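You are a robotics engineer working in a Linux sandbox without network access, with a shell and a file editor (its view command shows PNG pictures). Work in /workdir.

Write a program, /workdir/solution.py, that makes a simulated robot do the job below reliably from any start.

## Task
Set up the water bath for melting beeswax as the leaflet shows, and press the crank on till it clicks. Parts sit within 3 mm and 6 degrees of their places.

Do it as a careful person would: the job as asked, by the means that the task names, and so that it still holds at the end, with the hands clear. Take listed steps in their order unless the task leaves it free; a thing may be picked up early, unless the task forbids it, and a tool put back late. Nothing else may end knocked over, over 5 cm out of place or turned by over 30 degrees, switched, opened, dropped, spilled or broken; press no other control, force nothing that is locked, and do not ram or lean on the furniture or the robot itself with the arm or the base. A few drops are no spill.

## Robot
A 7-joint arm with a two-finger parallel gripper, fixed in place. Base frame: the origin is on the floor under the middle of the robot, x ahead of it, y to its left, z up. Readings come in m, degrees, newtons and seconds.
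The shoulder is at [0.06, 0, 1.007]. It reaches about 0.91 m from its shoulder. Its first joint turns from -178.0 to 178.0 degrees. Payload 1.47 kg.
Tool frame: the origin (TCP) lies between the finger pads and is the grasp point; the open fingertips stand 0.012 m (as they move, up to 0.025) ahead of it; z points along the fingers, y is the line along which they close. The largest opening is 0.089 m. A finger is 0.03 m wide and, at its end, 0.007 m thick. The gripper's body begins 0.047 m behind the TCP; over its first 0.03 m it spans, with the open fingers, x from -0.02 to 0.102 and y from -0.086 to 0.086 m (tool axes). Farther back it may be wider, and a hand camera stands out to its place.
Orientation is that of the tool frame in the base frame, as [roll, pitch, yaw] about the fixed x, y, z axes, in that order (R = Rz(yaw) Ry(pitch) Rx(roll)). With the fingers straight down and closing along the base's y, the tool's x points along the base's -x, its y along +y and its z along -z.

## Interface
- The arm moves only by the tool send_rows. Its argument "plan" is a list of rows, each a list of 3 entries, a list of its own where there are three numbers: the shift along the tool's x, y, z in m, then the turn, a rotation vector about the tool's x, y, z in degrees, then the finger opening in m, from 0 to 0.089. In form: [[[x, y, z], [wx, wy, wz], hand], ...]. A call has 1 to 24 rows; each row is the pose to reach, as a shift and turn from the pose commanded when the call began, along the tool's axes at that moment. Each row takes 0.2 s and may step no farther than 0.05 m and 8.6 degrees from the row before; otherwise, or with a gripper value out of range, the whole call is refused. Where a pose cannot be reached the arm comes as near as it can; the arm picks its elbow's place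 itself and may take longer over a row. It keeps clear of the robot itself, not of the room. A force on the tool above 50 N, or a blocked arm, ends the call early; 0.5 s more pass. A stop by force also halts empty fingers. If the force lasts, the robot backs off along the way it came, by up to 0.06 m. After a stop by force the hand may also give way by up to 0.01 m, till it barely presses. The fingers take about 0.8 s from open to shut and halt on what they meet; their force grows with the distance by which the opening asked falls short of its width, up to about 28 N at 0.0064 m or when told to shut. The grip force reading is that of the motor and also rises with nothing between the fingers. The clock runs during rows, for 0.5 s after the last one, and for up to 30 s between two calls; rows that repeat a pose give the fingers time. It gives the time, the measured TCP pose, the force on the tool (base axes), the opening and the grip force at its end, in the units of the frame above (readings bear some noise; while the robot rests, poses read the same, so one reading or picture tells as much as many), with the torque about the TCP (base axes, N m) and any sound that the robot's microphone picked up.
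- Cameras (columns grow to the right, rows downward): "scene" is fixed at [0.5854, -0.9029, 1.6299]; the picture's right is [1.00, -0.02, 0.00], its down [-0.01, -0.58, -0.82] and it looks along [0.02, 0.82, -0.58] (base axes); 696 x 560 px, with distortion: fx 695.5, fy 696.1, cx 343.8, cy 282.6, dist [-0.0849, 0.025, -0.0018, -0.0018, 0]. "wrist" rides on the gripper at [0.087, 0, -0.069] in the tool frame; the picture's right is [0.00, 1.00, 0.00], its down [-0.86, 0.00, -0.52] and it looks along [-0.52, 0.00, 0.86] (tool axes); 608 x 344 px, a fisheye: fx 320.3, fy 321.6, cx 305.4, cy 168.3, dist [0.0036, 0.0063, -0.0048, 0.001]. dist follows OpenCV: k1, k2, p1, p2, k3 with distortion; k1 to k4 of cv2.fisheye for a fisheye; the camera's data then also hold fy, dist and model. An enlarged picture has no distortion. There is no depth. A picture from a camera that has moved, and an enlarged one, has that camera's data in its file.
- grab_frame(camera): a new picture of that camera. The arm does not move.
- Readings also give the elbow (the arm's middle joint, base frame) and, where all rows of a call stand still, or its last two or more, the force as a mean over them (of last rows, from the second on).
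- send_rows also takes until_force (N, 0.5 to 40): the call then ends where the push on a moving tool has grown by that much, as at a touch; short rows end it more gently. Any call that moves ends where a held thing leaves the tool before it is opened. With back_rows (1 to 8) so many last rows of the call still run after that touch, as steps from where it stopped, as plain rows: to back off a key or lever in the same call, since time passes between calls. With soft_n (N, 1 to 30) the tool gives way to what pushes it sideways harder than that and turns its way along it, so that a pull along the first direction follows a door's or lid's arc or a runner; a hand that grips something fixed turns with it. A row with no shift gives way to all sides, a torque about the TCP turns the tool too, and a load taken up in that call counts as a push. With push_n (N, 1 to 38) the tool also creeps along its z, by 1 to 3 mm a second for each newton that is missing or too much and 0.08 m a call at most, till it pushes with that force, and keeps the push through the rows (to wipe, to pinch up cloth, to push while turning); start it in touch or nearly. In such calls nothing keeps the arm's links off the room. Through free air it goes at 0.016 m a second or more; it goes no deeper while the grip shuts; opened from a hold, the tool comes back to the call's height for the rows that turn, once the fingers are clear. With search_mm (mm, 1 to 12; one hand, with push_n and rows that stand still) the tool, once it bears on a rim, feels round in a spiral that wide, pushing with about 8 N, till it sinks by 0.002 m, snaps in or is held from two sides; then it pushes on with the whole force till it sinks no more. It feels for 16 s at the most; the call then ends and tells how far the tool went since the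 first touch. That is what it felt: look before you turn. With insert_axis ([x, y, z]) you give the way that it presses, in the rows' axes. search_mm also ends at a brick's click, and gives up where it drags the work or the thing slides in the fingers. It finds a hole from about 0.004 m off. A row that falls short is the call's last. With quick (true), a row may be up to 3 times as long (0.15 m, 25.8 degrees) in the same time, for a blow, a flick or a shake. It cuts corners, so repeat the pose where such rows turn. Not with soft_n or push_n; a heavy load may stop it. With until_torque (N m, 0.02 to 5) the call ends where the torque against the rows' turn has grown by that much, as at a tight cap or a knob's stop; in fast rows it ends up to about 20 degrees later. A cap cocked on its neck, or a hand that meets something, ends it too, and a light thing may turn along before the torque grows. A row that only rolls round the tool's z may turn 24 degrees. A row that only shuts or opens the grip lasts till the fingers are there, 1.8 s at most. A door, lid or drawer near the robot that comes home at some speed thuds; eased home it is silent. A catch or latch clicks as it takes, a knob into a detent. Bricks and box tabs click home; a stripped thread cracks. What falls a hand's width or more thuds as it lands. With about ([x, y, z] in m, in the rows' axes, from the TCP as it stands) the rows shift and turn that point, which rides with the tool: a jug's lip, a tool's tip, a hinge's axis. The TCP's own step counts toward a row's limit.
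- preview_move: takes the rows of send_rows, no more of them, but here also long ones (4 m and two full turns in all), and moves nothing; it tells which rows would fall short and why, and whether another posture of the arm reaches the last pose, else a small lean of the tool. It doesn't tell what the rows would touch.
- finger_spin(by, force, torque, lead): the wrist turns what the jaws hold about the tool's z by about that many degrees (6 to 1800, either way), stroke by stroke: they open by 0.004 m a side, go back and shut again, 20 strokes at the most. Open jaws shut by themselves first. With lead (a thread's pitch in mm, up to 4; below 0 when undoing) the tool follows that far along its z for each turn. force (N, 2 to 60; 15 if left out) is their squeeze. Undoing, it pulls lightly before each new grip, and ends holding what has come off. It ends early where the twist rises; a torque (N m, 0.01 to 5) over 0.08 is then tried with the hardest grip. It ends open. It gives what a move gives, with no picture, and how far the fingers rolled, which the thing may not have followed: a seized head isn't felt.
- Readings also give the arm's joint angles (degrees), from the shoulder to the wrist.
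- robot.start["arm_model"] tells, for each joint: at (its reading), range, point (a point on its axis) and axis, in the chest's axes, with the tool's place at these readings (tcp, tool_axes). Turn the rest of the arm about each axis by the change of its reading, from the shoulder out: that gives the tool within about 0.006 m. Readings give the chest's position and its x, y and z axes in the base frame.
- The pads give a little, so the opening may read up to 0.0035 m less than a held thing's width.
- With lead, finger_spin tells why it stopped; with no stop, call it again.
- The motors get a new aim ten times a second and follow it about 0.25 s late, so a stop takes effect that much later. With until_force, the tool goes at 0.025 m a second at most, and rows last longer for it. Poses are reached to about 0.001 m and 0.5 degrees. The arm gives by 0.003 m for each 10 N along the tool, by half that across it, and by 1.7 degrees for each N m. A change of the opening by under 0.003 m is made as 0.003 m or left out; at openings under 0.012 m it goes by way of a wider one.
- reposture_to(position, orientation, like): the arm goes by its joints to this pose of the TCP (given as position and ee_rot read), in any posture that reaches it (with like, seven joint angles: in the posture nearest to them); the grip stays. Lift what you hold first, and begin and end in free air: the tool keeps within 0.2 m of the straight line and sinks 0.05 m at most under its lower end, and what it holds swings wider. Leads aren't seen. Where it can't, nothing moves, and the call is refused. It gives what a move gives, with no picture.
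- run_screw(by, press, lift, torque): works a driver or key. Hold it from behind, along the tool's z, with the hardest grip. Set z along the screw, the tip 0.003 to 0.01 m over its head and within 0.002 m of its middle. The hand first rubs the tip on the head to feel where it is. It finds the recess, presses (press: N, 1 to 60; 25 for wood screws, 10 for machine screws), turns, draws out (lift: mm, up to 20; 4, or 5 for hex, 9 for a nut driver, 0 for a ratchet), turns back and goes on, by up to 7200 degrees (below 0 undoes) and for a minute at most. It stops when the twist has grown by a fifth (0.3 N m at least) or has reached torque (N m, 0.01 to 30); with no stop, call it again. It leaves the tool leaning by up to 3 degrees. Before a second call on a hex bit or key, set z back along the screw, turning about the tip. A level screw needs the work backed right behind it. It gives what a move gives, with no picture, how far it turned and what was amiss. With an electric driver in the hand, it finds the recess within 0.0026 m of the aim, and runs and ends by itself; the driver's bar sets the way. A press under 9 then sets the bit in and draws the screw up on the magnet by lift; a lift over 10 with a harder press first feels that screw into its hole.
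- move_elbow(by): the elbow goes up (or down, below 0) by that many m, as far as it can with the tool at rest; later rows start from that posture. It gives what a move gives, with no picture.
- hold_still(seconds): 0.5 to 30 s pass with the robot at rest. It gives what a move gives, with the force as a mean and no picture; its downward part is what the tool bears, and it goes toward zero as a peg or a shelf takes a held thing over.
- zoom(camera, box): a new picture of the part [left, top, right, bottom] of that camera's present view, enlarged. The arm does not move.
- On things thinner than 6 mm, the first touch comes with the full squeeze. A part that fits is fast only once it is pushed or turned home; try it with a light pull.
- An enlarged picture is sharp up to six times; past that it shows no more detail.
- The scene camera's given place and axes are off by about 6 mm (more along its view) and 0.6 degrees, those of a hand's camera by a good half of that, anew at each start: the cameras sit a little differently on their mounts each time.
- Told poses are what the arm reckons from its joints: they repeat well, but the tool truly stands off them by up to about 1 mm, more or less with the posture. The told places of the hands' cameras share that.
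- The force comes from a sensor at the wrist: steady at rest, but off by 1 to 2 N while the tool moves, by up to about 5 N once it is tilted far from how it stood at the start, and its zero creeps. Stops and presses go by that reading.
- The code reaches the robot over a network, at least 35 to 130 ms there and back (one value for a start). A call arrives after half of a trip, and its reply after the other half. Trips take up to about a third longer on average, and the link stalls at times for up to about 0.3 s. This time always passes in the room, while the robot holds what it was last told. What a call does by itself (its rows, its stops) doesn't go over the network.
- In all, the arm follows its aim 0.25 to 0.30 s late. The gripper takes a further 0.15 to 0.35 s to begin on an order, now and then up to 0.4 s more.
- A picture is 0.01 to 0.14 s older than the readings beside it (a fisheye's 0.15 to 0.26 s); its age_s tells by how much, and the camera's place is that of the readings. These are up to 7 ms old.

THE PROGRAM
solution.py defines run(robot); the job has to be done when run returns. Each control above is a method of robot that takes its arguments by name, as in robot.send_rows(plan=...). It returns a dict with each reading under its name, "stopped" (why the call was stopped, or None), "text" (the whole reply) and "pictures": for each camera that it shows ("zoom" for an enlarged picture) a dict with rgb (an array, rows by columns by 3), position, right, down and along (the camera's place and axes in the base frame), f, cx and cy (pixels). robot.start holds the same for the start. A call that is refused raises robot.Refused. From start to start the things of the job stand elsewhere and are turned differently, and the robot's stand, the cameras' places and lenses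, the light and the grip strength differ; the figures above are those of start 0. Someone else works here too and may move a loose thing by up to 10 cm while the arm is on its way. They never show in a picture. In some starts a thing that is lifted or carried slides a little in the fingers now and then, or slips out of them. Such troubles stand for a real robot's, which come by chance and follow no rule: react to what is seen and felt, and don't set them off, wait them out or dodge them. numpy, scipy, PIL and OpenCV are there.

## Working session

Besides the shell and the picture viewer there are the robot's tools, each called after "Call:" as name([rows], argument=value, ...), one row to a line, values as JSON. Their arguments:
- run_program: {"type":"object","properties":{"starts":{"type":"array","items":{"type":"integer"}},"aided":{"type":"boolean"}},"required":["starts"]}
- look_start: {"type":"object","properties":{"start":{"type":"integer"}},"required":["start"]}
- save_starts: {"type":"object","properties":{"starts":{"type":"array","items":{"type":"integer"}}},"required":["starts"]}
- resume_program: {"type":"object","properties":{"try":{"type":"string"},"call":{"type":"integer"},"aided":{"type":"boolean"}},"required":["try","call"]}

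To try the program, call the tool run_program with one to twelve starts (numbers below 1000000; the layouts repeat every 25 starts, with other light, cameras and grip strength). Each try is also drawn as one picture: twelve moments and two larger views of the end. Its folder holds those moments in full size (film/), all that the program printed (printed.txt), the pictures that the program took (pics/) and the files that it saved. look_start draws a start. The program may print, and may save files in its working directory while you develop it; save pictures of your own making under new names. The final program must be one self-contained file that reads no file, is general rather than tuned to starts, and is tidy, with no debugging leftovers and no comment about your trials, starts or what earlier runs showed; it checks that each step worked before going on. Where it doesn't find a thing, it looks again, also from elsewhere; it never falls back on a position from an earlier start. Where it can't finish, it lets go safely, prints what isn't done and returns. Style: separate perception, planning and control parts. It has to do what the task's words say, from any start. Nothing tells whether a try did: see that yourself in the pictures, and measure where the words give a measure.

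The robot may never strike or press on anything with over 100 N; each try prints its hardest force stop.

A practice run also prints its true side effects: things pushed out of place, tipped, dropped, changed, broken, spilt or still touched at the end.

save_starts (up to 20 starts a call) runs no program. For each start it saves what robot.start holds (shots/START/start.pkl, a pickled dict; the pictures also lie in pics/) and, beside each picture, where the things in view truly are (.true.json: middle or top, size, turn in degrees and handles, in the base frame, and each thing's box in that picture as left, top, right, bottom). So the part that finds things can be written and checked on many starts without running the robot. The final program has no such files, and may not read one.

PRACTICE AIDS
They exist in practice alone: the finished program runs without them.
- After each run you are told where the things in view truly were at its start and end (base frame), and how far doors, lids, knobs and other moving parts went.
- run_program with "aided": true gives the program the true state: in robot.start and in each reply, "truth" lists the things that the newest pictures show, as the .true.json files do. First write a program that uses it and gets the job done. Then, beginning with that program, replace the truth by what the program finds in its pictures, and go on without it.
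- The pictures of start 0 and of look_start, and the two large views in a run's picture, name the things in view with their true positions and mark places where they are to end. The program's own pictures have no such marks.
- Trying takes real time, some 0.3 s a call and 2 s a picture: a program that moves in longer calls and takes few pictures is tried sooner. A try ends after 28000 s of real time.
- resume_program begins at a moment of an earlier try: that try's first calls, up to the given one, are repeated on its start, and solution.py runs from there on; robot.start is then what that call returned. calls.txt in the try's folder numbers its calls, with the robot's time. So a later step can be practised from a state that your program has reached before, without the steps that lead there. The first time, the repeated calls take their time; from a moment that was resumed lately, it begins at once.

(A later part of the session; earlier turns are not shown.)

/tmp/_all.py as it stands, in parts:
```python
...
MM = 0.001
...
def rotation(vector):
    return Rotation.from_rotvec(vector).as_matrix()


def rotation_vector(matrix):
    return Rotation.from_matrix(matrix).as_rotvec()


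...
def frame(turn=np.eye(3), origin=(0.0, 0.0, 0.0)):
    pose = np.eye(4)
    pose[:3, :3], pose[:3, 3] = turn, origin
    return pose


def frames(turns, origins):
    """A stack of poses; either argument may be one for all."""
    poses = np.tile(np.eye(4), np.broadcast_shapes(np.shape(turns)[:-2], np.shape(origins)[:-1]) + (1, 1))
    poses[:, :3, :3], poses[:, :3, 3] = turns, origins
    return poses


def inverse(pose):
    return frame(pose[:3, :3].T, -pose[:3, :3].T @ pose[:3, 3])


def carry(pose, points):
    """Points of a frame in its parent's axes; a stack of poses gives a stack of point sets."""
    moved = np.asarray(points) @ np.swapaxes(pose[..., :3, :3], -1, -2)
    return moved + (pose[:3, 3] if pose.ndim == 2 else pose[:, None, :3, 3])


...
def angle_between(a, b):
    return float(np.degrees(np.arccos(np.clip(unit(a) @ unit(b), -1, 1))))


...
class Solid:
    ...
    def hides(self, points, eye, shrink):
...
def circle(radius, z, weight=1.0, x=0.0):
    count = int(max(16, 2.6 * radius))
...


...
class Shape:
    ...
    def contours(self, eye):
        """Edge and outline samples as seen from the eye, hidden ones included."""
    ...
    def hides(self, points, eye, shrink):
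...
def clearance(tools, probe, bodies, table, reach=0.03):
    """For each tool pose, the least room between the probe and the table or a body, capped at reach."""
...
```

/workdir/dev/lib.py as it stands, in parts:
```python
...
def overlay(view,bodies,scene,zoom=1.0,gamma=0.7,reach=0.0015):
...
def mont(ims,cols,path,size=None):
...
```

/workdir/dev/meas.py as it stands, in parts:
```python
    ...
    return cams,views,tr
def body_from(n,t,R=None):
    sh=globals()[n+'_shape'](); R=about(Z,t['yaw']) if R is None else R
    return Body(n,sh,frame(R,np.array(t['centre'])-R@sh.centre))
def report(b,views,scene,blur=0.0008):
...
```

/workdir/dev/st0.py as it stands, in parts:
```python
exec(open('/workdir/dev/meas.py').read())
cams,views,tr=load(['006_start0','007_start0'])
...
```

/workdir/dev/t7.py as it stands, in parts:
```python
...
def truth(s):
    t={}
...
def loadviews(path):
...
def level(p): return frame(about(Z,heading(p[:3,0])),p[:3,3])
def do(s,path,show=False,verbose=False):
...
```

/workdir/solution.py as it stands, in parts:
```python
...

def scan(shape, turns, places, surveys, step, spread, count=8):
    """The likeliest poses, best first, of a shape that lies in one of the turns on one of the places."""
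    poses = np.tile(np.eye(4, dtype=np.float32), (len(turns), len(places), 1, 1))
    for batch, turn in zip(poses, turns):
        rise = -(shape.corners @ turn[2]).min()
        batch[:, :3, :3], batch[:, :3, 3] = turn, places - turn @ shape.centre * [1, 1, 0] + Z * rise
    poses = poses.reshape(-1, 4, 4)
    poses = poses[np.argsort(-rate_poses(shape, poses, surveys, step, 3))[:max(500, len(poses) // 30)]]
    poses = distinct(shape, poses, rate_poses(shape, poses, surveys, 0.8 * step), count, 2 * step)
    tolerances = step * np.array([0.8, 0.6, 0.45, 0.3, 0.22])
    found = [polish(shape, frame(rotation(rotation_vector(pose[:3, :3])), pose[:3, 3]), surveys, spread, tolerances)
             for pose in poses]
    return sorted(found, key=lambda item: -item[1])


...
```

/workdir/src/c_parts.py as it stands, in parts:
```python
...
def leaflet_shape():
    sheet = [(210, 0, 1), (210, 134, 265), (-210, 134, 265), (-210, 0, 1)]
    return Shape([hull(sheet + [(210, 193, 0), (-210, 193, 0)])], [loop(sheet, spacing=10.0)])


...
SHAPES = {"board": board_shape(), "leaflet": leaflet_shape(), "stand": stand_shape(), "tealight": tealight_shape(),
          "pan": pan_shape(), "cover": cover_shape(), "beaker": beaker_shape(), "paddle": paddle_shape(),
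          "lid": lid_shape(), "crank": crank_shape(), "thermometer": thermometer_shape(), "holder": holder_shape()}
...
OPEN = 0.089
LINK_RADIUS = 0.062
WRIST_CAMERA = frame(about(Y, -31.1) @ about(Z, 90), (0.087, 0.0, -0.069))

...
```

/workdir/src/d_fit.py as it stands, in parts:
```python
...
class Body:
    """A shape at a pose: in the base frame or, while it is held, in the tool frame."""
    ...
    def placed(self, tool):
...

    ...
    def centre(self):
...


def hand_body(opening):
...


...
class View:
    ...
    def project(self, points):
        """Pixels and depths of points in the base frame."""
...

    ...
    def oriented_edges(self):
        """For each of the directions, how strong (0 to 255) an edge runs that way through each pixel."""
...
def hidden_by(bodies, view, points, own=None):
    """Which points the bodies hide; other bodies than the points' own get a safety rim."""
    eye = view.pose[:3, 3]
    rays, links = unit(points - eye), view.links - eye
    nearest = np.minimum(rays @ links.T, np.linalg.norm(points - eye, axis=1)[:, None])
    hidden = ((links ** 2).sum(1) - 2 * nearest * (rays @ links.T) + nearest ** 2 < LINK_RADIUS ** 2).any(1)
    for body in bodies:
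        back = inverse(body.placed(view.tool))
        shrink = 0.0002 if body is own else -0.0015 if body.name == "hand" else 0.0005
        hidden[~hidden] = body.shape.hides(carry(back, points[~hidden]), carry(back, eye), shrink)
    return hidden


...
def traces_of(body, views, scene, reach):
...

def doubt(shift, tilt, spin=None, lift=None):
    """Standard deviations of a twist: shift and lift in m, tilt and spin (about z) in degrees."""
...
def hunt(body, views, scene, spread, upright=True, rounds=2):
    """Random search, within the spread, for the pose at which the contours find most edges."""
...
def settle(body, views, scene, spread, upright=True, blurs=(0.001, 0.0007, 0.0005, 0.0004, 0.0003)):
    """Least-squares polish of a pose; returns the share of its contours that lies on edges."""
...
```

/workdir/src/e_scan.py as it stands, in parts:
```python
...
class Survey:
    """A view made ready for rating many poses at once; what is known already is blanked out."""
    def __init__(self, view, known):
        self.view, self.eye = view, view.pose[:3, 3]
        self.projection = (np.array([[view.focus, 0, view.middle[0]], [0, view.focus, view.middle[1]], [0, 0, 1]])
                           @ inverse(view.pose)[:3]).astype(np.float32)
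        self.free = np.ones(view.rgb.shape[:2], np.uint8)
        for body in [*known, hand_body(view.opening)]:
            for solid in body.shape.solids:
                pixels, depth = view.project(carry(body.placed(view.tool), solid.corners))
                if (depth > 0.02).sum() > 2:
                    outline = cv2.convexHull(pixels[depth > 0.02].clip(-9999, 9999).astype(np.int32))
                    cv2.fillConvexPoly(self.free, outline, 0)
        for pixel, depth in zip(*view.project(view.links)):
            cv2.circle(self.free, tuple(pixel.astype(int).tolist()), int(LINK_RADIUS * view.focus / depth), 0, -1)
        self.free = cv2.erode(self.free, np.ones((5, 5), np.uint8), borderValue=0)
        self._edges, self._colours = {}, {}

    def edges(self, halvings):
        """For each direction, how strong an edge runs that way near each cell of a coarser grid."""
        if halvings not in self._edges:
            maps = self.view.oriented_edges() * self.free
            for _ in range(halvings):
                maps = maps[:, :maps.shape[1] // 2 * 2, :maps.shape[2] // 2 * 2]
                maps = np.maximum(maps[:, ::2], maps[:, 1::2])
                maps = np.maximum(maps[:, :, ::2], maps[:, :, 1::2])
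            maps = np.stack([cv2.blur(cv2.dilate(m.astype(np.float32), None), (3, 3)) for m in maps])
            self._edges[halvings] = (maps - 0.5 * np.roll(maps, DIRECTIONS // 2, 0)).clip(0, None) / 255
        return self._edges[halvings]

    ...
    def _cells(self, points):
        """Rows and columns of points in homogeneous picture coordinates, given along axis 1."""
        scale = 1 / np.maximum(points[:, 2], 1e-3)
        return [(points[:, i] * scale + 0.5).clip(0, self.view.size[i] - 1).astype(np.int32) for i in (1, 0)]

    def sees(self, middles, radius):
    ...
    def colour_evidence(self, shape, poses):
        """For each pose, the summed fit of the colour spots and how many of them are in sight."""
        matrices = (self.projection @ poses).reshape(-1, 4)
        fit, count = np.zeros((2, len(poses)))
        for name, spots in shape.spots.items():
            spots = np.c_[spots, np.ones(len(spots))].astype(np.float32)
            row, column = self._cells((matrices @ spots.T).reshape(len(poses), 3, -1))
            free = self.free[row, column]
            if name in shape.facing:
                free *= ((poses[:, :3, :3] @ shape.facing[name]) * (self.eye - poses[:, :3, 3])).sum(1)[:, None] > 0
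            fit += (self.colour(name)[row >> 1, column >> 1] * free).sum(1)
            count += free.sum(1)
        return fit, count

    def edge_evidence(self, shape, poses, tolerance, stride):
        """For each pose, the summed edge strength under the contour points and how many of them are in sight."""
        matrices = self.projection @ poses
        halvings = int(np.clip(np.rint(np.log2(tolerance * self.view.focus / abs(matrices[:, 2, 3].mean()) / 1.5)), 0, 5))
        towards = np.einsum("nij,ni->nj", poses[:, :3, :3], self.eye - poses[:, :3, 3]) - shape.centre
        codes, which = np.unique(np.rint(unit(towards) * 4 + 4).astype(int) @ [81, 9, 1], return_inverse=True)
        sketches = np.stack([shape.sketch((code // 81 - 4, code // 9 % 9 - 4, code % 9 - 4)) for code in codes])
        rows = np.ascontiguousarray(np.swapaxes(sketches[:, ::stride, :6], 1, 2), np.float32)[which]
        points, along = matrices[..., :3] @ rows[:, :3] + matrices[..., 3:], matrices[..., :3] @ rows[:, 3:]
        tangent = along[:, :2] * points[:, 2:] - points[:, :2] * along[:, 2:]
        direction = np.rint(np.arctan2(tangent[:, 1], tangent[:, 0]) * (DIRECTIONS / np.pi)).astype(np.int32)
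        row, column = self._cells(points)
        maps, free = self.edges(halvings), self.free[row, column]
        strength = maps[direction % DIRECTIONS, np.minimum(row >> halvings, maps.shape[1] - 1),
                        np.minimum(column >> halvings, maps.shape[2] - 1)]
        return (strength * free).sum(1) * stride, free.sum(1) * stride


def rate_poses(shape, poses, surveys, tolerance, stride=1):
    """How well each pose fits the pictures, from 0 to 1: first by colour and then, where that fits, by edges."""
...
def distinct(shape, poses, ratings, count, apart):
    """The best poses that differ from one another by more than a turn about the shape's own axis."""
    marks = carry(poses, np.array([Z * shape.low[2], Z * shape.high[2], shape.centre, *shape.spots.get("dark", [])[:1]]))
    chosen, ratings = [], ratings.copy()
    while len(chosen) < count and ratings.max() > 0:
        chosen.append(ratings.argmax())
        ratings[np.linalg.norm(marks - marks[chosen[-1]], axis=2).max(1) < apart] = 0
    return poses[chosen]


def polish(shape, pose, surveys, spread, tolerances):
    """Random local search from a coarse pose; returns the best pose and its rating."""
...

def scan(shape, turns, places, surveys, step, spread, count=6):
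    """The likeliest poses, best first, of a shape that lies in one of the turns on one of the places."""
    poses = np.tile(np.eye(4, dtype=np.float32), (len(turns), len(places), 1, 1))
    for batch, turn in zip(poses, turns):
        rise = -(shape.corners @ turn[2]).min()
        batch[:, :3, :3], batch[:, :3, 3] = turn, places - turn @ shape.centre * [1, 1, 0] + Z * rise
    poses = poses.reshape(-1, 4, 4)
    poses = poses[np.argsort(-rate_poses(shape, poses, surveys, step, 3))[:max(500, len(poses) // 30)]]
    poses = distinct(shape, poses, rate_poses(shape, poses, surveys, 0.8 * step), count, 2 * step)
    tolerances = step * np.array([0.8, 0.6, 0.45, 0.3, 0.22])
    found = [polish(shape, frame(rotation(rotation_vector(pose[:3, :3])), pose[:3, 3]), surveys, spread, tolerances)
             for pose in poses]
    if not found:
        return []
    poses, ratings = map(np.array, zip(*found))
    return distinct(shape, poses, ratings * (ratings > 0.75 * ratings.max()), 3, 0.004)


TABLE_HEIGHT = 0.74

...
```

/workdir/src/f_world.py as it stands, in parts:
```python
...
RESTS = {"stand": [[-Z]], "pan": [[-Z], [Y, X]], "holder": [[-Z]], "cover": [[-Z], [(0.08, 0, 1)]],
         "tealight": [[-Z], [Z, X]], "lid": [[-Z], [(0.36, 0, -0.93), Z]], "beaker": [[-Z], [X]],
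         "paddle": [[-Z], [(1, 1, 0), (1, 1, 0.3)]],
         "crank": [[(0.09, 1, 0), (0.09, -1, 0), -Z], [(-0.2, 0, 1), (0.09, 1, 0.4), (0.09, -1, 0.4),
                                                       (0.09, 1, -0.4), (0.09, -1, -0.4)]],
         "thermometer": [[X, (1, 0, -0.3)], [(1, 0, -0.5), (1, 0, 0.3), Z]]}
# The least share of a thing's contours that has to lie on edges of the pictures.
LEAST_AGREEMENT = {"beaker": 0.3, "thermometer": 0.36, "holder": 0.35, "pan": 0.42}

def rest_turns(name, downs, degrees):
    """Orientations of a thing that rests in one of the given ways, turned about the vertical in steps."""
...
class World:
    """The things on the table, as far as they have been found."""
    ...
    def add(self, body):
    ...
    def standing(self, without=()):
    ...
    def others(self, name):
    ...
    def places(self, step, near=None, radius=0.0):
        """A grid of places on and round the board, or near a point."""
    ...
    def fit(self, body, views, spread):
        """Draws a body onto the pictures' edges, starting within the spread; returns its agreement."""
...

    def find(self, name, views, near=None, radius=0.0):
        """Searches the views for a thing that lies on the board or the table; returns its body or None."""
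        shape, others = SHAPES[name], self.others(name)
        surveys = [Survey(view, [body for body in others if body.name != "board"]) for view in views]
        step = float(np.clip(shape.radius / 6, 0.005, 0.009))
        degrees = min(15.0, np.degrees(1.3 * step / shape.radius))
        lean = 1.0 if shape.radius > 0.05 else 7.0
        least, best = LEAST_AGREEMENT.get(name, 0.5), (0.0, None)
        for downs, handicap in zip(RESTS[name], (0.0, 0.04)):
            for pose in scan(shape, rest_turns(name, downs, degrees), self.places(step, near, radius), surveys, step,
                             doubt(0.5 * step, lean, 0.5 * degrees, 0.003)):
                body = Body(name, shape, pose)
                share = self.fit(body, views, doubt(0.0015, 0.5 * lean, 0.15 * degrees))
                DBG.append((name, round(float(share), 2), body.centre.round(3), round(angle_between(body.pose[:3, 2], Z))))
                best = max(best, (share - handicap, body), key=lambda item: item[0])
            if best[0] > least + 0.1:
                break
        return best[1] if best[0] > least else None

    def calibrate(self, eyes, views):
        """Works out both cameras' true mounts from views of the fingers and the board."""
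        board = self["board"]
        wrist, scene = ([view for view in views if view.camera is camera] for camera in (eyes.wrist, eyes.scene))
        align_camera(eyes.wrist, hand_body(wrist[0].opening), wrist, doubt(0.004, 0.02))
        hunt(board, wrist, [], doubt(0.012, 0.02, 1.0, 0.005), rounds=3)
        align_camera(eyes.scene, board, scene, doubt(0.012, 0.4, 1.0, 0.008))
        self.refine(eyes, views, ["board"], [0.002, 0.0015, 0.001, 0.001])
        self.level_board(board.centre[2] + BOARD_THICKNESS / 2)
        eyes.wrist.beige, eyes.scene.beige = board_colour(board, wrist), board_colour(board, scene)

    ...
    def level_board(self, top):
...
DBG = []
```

View /workdir/pics/a.png

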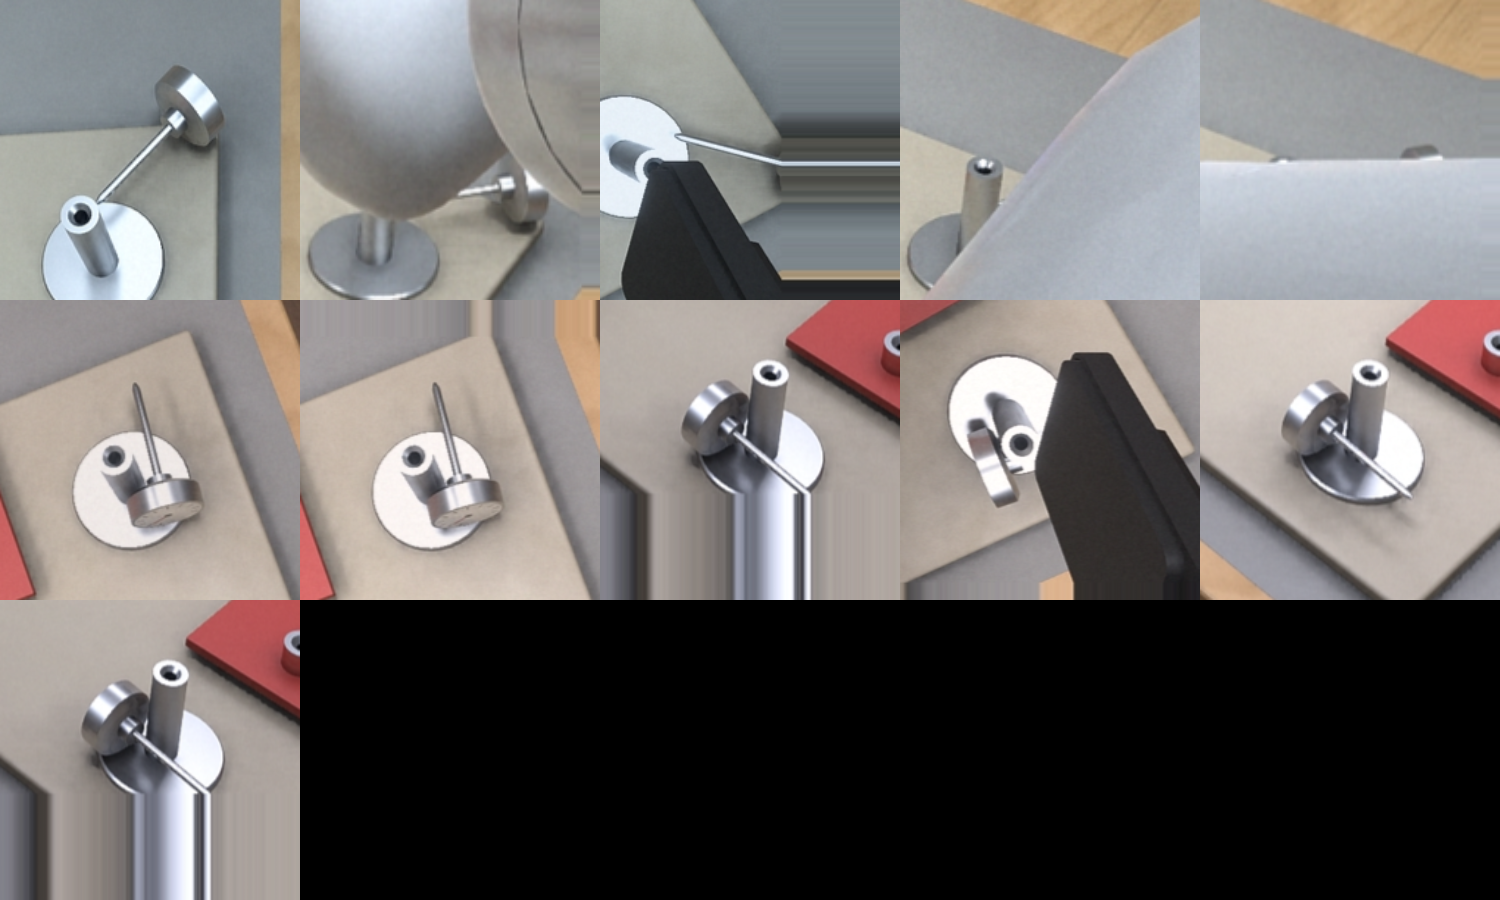

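```bash
cd /workdir && python3 - <<'E'
s=open('src/e_scan.py').read()
old=s[s.index("        self.free = np.ones("):s.index("    def edges(self")]
new='''        self.depth = np.zeros(view.rgb.shape[:2], np.float32)
        self.depth[3:-3, 3:-3] = np.inf
        self.unexplained = np.ones(view.rgb.shape[:2], np.uint8)
        for body in [*known, hand_body(view.opening)]:
            self._blank(body)
        for pixel, depth in zip(*view.project(view.links)):
            if depth > 0.05:
                cv2.circle(self.depth, pixel.astype(int).tolist(), int(LINK_SHADOW * view.focus / depth), 0, -1)
        self._edges, self._colours = {}, {}

    def _blank(self, body):
        """Notes from what depth on the body hides things, and strikes out its own edges."""
        view, pose = self.view, body.placed(self.view.tool)
        for solid in body.shape.solids if not body.shape.clear else ():
            pixels, depth = view.project(carry(pose, solid.corners))
            if (depth > 0.02).sum() > 2:
                cover = np.full_like(self.depth, np.inf)
                outline = cv2.convexHull(pixels[depth > 0.02].clip(-9999, 9999).astype(np.int32))
                cv2.fillConvexPoly(cover, outline, float(depth.max()))
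                self.depth = np.minimum(self.depth, cover)
        rows = body.shape.contours(carry(inverse(pose), self.eye))
        rows = rows[~body.shape.hides(rows[:, :3], carry(inverse(pose), self.eye), 0.0002)]
        half = 0.005 if body.shape.radius > 0.2 else 0.002
        ends, depth = view.project(carry(pose, rows[:, None, :3] + rows[:, None, 3:6] * [[-half], [half]]))
        cv2.polylines(self.unexplained, list(np.rint(ends[depth.min(1) > 0.02]).astype(np.int32)), False, 0, 5)

'''
s=s.replace(old,new)
s=s.replace("maps = self.view.oriented_edges() * self.free","maps = self.view.oriented_edges() * self.unexplained")
s=s.replace('''        """Rows and columns of points in homogeneous picture coordinates, given along axis 1."""
        scale = 1 / np.maximum(points[:, 2], 1e-3)
        return [(points[:, i] * scale + 0.5).clip(0, self.view.size[i] - 1).astype(np.int32) for i in (1, 0)]
''','''        """Rows and columns of points in homogeneous picture coordinates (along axis 1), and which are in sight."""
        depth = np.maximum(points[:, 2], 1e-3)
        row, column = ((points[:, i] / depth + 0.5).clip(0, self.view.size[i] - 1).astype(np.int32) for i in (1, 0))
        return row, column, depth < self.depth[row, column]
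''')
s=s.replace('''            row, column = self._cells((matrices @ spots.T).reshape(len(poses), 3, -1))
            free = self.free[row, column]
''','''            row, column, free = self._cells((matrices @ spots.T).reshape(len(poses), 3, -1))
''').replace("free *= ((poses","free &= ((poses")
s=s.replace('''        row, column = self._cells(points)
        maps, free = self.edges(halvings), self.free[row, column]
''','''        (row, column, free), maps = self._cells(points), self.edges(halvings)
''')
s=s.replace('''    return poses[chosen]
''','''    return chosen
''').replace('''    """The best poses that differ''','''    """Indices of the best poses that differ''')
old=s[s.index("    poses = distinct(shape, poses, rate_poses"):s.index("TABLE_HEIGHT = ")]
new='''    poses = poses[distinct(shape, poses, rate_poses(shape, poses, surveys, 0.8 * step), count, 2 * step)]
    if not len(poses):
        return []
    tolerances = step * np.array([0.8, 0.6, 0.45, 0.3, 0.22])
    poses = frames(rotation(rotation_vector(poses[:, :3, :3])), poses[:, :3, 3])
    poses, ratings = map(np.array, zip(*[polish(shape, pose, surveys, spread, tolerances) for pose in poses]))
    best = distinct(shape, poses, ratings * (ratings > 0.7 * ratings.max()), 3, 0.004)
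    return list(zip(poses[best], ratings[best]))


'''
s=s.replace(old,new).replace("spread, count=6)","spread, count=8)").replace('"""The likeliest poses, best first,','"""The likeliest poses, with their ratings,')
open('src/e_scan.py','w').write(s)

s=open('src/c_parts.py').read()
s=s.replace("LINK_RADIUS = 0.062\n","LINK_RADIUS, LINK_SHADOW = 0.062, 0.085\n")
open('src/c_parts.py','w').write(s)
s=open('src/d_fit.py').read()
s=s.replace("< LINK_RADIUS ** 2","< LINK_SHADOW ** 2")
open('src/d_fit.py','w').write(s)

s=open('src/f_world.py').read()
old=s[s.index("    def find("):s.index("    def calibrate(")]
new='''    def gap(self, body):
        """The distance from a body to whatever is nearest; below zero where they overlap."""
        skin = body.shape.skin(max(0.003, body.shape.radius / 14))
        return clearance(body.pose[None], np.c_[skin, np.zeros(len(skin))], self.standing([body.name]), self.table)[0]

    def find(self, name, views, near=None, radius=0.0):
        """Searches the views for a thing that lies on the board or the table; returns its body or None."""
        shape, surveys = SHAPES[name], [Survey(view, self.others(name)) for view in views]
        step = float(np.clip(shape.radius / 6, 0.005, 0.009))
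        degrees = min(15.0, np.degrees(1.3 * step / shape.radius))
        lean = 1.0 if shape.radius > 0.05 else 7.0
        for downs in RESTS[name]:
            found = []
            for pose, rating in scan(shape, rest_turns(name, downs, degrees), self.places(step, near, radius), surveys,
                                     step, doubt(0.5 * step, lean, 0.5 * degrees, 0.003)):
                body = Body(name, shape, pose)
                share = self.fit(body, views, doubt(0.0015, 0.5 * lean, 0.15 * degrees))
                DBG.append((name, round(float(rating), 2), round(float(share), 2), body.centre.round(3), round(angle_between(body.pose[:3, 2], Z)), round(self.gap(body) * 1000, 1)))
                if share > LEAST_AGREEMENT.get(name, 0.48) and abs(self.gap(body)) < 0.0045:
                    found.append((share + 0.5 * rating, body))
            if found:
                return max(found, key=lambda item: item[0])[1]
        return None

'''
s=s.replace(old,new).replace('{"beaker": 0.3, "thermometer": 0.36, "holder": 0.35, "pan": 0.42}','{"beaker": 0.3, "thermometer": 0.5, "holder": 0.4, "pan": 0.45, "tealight": 0.42}')
open('src/f_world.py','w').write(s)
E
cat > dev/t8.py <<'E'
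import sys
__name__='m'
exec(open('/workdir/dev/t7.py').read())
for s in (3,8,10,12):
    d,eyes,views=loadviews(glob.glob(f'/workdir/runs/009_start{s}/data.pkl')[0]); tr=truth(s)
    w=World(); w.add(Body('board',SHAPES['board'],level(d['board']))); w.calibrate(eyes,views[1:]); w.level_board(0.75)
    lf=Body('leaflet',SHAPES['leaflet'],w['board'].pose@frame(origin=(0,0.1935,0)))
    hunt(lf,views,[],doubt(0.005,2.0,0.5),upright=False,rounds=3); a=settle(lf,views,[],doubt(0.005,2.0,0.5),upright=False,blurs=(0.002,0.0015,0.001,0.001))
    L=inverse(w['board'].pose)@lf.pose
    print(s,a,(carry(L,np.array([(210, 0, 1), (210, 134, 265), (-210, 134, 265), (-210, 0, 1)])*MM)/MM).round(0).tolist())
mont([overlay(v,[lf],[]) for v in views if traces_of(lf,[v],[],0.002)][:6],3,'/workdir/pics/a.png',500)
E
python3 dev/t8.py; (python3 dev/t7.py 0 2 4 6 8 10 12 > /tmp/o1 &  python3 dev/t7.py 1 3 5 7 9 11 > /tmp/o2; wait; cat /tmp/o1 /tmp/o2) 2>&1
```

```text
3 0.8850229589815223 [[214.0, 196.0, -0.0], [217.0, 342.0, 258.0], [-203.0, 338.0, 265.0], [-206.0, 192.0, 7.0]]
8 0.81472160452254 [[210.0, 195.0, 3.0], [210.0, 341.0, 260.0], [-210.0, 340.0, 260.0], [-210.0, 194.0, 3.0]]
10 0.8451606679017514 [[209.0, 196.0, 1.0], [210.0, 341.0, 259.0], [-210.0, 339.0, 261.0], [-211.0, 194.0, 4.0]]
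12 0.8045172600908721 [[211.0, 191.0, 7.0], [211.0, 341.0, 262.0], [-209.0, 341.0, 262.0], [-209.0, 191.0, 7.0]]
0 2+37s stand:0.8/0/0.68 cover:0.8/0/0.74 teali:1.0/1/0.62 lid:0.8/1/0.85 pan:0.9/0/0.60 paddl:0.4/0/0.82 crank:0.5/0/0.70 beake:0.9/0/0.45 therm:0.2/1/0.66 tab 0.7403 [ 0.3 -0.2  0.1 -1.2 -1.6  0.3]
2 1+37s therm:MISSING stand:1.2/0/0.72 cover:1.2/0/0.79 teali:1.6/2/0.64 lid:1.0/0/0.87 pan:1.2/0/0.69 paddl:0.9/0/0.86 crank:1.1/0/0.78 beake:0.3/1/0.46 tab 0.7410 [ 0.1 -0.   0.  -0.1 -1.5 -0.2]
4 2+30s stand:1.1/0/0.74 cover:1.5/0/0.78 teali:1.0/4/0.61 lid:0.3/0/0.92 pan:1.0/1/0.75 paddl:0.7/0/0.87 crank:1.6/1/0.78 holde:1.4/0/0.78 beake:0.6/0/0.49 therm:1.0/0/0.63 tab 0.7406 [ 0.1 -0.1  0.  -0.6 -0.8 -0. ]
6 2+32s stand:1.5/0/0.66 cover:1.6/0/0.70 teali:2.0/2/0.60 lid:0.8/2/0.82 pan:1.7/1/0.68 paddl:1.4/0/0.78 crank:2.1/1/0.71 beake:2.3/0/0.43 therm:1.5/1/0.61 tab 0.7393 [ 0.  -0.2  0.1 -2.1 -0.2 -0.1]
8 1+33s stand:0.6/0/0.71 cover:0.9/0/0.77 teali:0.5/0/0.62 lid:0.4/0/0.89 pan:1.5/0/0.70 paddl:0.4/0/0.81 crank:0.6/0/0.77 holde:0.8/0/0.78 beake:0.7/0/0.43 therm:0.9/0/0.68 tab 0.7401 [ 0.2 -0.2  0.1 -1.4 -1.8  0.2]
10 1+34s stand:0.5/0/0.70 cover:1.6/0/0.73 teali:1.1/1/0.62 lid:0.9/0/0.89 pan:1.8/0/0.60 paddl:0.6/0/0.73 crank:1.4/0/0.71 beake:0.8/0/0.38 therm:1.9/0/0.72 tab 0.7405 [ 0.2  0.  -0.1  0.7 -1.5 -0.1]
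12 1+34s stand:1.1/0/0.67 cover:1.5/0/0.78 teali:2.2/2/0.65 lid:0.9/0/0.90 pan:0.7/0/0.72 paddl:0.5/0/0.83 crank:0.5/0/0.76 beake:0.7/0/0.43 therm:0.7/0/0.68 tab 0.7410 [-0.2  0.1  0.   0.7  1.6 -0.4]
1 2+38s stand:0.8/0/0.69 cover:1.4/0/0.77 teali:1.1/1/0.64 lid:1.2/1/0.90 pan:1.6/1/0.61 paddl:1.4/0/0.74 crank:0.8/1/0.76 beake:1.5/0/0.45 therm:1.8/0/0.71 tab 0.7403 [ 0.1  0.1 -0.1  0.9 -0.9 -0. ]
3 2+65s stand:MISSING lid:MISSING pan:MISSING crank:MISSING holde:MISSING therm:MISSING cover:8.6/1/0.50 teali:3.8/4/0.47 paddl:3.9/1/0.70 beake:1.7/0/0.45 tab 0.7363 [0. 0. 0. 0. 0. 0.]
5 2+33s stand:1.2/1/0.69 cover:1.8/0/0.73 teali:1.5/3/0.63 lid:0.7/1/0.90 pan:1.5/1/0.73 paddl:1.0/0/0.81 crank:0.5/0/0.76 holde:0.6/0/0.77 beake:1.1/0/0.41 therm:0.8/1/0.64 tab 0.7416 [ 0.1 -0.  -0.  -0.5 -0.7 -0.2]
7 1+32s stand:1.1/1/0.65 cover:0.4/0/0.60 teali:0.6/1/0.61 lid:0.5/0/0.89 pan:2.4/2/0.60 paddl:2.1/0/0.70 crank:0.7/1/0.65 holde:2.1/4/0.56 beake:2.4/1/0.39 therm:1.6/0/0.62 tab 0.7397 [ 0.3  0.1 -0.   0.5 -2.4  0.1]
9 2+32s stand:0.3/1/0.68 cover:1.0/0/0.76 teali:0.1/1/0.67 lid:0.5/1/0.91 pan:1.8/1/0.57 paddl:1.0/0/0.85 crank:1.3/0/0.80 holde:1.3/0/0.75 beake:1.2/0/0.49 therm:1.6/1/0.72 tab 0.7404 [ 0.1  0.   0.   0.3 -0.8  0.1]
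11 1+36s stand:0.9/0/0.72 cover:1.0/0/0.74 teali:1.4/2/0.64 lid:1.2/0/0.92 pan:0.3/1/0.59 paddl:0.7/0/0.84 crank:1.1/1/0.71 holde:0.8/0/0.77 beake:1.7/2/0.41 therm:1.7/1/0.65 tab 0.7413 [ 0.3 -0.1 -0.  -0.7 -2.1 -0. ]
```

```bash
cd /workdir && sed -i 's/sheet = \[(210, 0, 1), (210, 134, 265), (-210, 134, 265), (-210, 0, 1)\]/sheet = [(210, 0, 3), (210, 146, 261), (-210, 146, 261), (-210, 0, 3)]/' src/c_parts.py && cat > dev/t8.py <<'E'
import sys
__name__='m'
exec(open('/workdir/dev/t7.py').read())
exec(open('/workdir/dev/meas.py').read().split('def body_from')[1].join(['def body_from','']))
for s in (8,9,12):
    w,eyes,views=do(s,glob.glob(f'/workdir/runs/009_start{s}/data.pkl')[0])
    b=w['board']; w.level_board(0.75); settle(b,views,w.standing(),doubt(0.003,0.0001,0.5,0.000001),blurs=(0.002,0.0015,0.001,0.001))
    report(b,views,w.standing(),0.001)
    for n in ('tealight','pan'): report(w[n],views,w.standing(),0.0007)
E
python3 dev/t8.py | cut -c1-150
```

```text
8 1+26s stand:0.6/0/0.70 cover:0.9/0/0.77 teali:0.5/0/0.63 lid:0.4/0/0.89 pan:1.5/0/0.70 paddl:0.4/0/0.81 crank:0.6/0/0.77 holde:0.8/0/0.78 beake:0.7/
-- board [ 0.561  -0.4114  0.745 ] tilt 0.00 yaw -90.10 agree 0.48
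    alongx 160.0 9.9 n 507 sup 0.65 dr -0.15 dz -1.53 rms 0.41
    alongy 330.0 9.9 n 200 sup 0.62 dr -0.28 dz -0.04 rms 0.44
-- tealight [ 0.4928 -0.2806  0.7578] tilt 0.45 yaw 3.44 agree 0.63
    circ 0 18.2 16.0 n 325 sup 0.84 dr 0.15 dz 0.06 rms 0.30
    circ 0 18.3 16.0 n 30 sup 0.82 dr 0.13 dz 0.06 rms 0.32
    circ 0 19.0 0.5 n 233 sup 0.27 dr -0.22 dz -0.85 rms 0.57
    side 0 19.0 1.0 n 113 sup 0.55 dr -0.20 dz 0.00 rms 0.41
-- pan [ 0.6366 -0.2004  0.7767] tilt 0.41 yaw 175.73 agree 0.69
    alongx 45.0 55.0 n 274 sup 0.59 dr -0.21 dz -0.30 rms 0.50
    alongx 48.0 0.2 n 222 sup 0.69 dr -0.19 dz -0.18 rms 0.38
    alongx 48.0 55.0 n 295 sup 0.81 dr 0.22 dz 0.12 rms 0.25
    alongy 75.0 55.0 n 180 sup 0.79 dr -0.05 dz -0.14 rms 0.37
    alongy 78.0 0.2 n 105 sup 0.34 dr 0.18 dz 1.31 rms 0.43
    alongy 78.0 55.0 n 203 sup 0.83 dr 0.09 dz 0.08 rms 0.23
    side 0 92.0 1.0 n 172 sup 0.87 dr -0.07 dz 0.00 rms 0.18
9 1+25s stand:0.3/1/0.68 cover:1.0/0/0.76 teali:0.1/1/0.67 lid:0.5/1/0.91 pan:1.8/1/0.57 paddl:1.0/0/0.85 crank:1.3/0/0.80 holde:1.3/0/0.75 beake:1.2/
-- board [0.6431 0.2219 0.745 ] tilt 0.00 yaw -46.13 agree 0.23
    alongx 160.0 9.9 n 595 sup 0.54 dr -0.71 dz -1.06 rms 0.40
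    alongy 330.0 9.9 n 188 sup 0.40 dr 0.03 dz -2.10 rms 0.76
-- tealight [0.5189 0.1999 0.7579] tilt 1.19 yaw -6.67 agree 0.67
    circ 0 18.2 16.0 n 339 sup 0.88 dr 0.11 dz 0.05 rms 0.29
    circ 0 18.3 16.0 n 33 sup 0.91 dr 0.04 dz 0.07 rms 0.27
    circ 0 19.0 0.5 n 232 sup 0.33 dr -0.10 dz -0.77 rms 0.52
    side 0 19.0 1.0 n 111 sup 0.50 dr -0.37 dz 0.00 rms 0.42
-- pan [0.5153 0.4019 0.7785] tilt 0.93 yaw 81.00 agree 0.57
    alongx 45.0 55.0 n 270 sup 0.58 dr 0.11 dz -0.37 rms 0.57
    alongx 48.0 0.2 n 192 sup 0.47 dr -0.30 dz -0.89 rms 0.47
    alongx 48.0 55.0 n 287 sup 0.71 dr -0.04 dz -0.08 rms 0.40
    alongy 75.0 55.0 n 189 sup 0.50 dr 0.28 dz 0.65 rms 0.37
    alongy 78.0 0.2 n 79 sup 0.29 dr -0.34 dz -1.39 rms 0.63
    alongy 78.0 55.0 n 205 sup 0.71 dr -0.03 dz 0.06 rms 0.37
    side 0 92.0 1.0 n 158 sup 0.63 dr 0.07 dz 0.00 rms 0.40
12 1+27s stand:1.1/0/0.67 cover:1.5/0/0.78 teali:2.2/2/0.65 lid:0.9/0/0.90 pan:0.7/0/0.72 paddl:0.5/0/0.83 crank:0.5/0/0.76 beake:0.7/0/0.43 therm:0.7
-- board [0.6514 0.2139 0.745 ] tilt 0.00 yaw -45.05 agree 0.54
    alongx 160.0 9.9 n 526 sup 0.71 dr -0.04 dz -1.71 rms 0.44
    alongy 330.0 9.9 n 205 sup 0.61 dr 0.44 dz -1.22 rms 0.50
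-- tealight [0.5281 0.1875 0.7601] tilt 1.79 yaw -5.48 agree 0.65
    circ 0 18.2 16.0 n 353 sup 0.85 dr 0.13 dz -0.02 rms 0.29
    circ 0 18.3 16.0 n 33 sup 0.88 dr 0.11 dz 0.15 rms 0.28
    circ 0 19.0 0.5 n 230 sup 0.27 dr -0.25 dz -1.26 rms 0.55
    side 0 19.0 1.0 n 125 sup 0.52 dr -0.41 dz 0.00 rms 0.38
-- pan [0.5797 0.3937 0.7778] tilt 0.37 yaw 35.98 agree 0.71
    alongx 45.0 55.0 n 342 sup 0.68 dr -0.01 dz -0.23 rms 0.42
    alongx 48.0 0.2 n 109 sup 0.57 dr -0.38 dz -0.84 rms 0.42
    alongx 48.0 55.0 n 360 sup 0.93 dr 0.08 dz 0.13 rms 0.22
    alongy 75.0 55.0 n 184 sup 0.71 dr 0.04 dz 0.50 rms 0.47
    alongy 78.0 0.2 n 96 sup 0.32 dr -0.18 dz -0.52 rms 0.53
    alongy 78.0 55.0 n 201 sup 0.67 dr 0.07 dz 0.00 rms 0.25
    side 0 92.0 1.0 n 123 sup 0.73 dr -0.03 dz 0.00 rms 0.37
```

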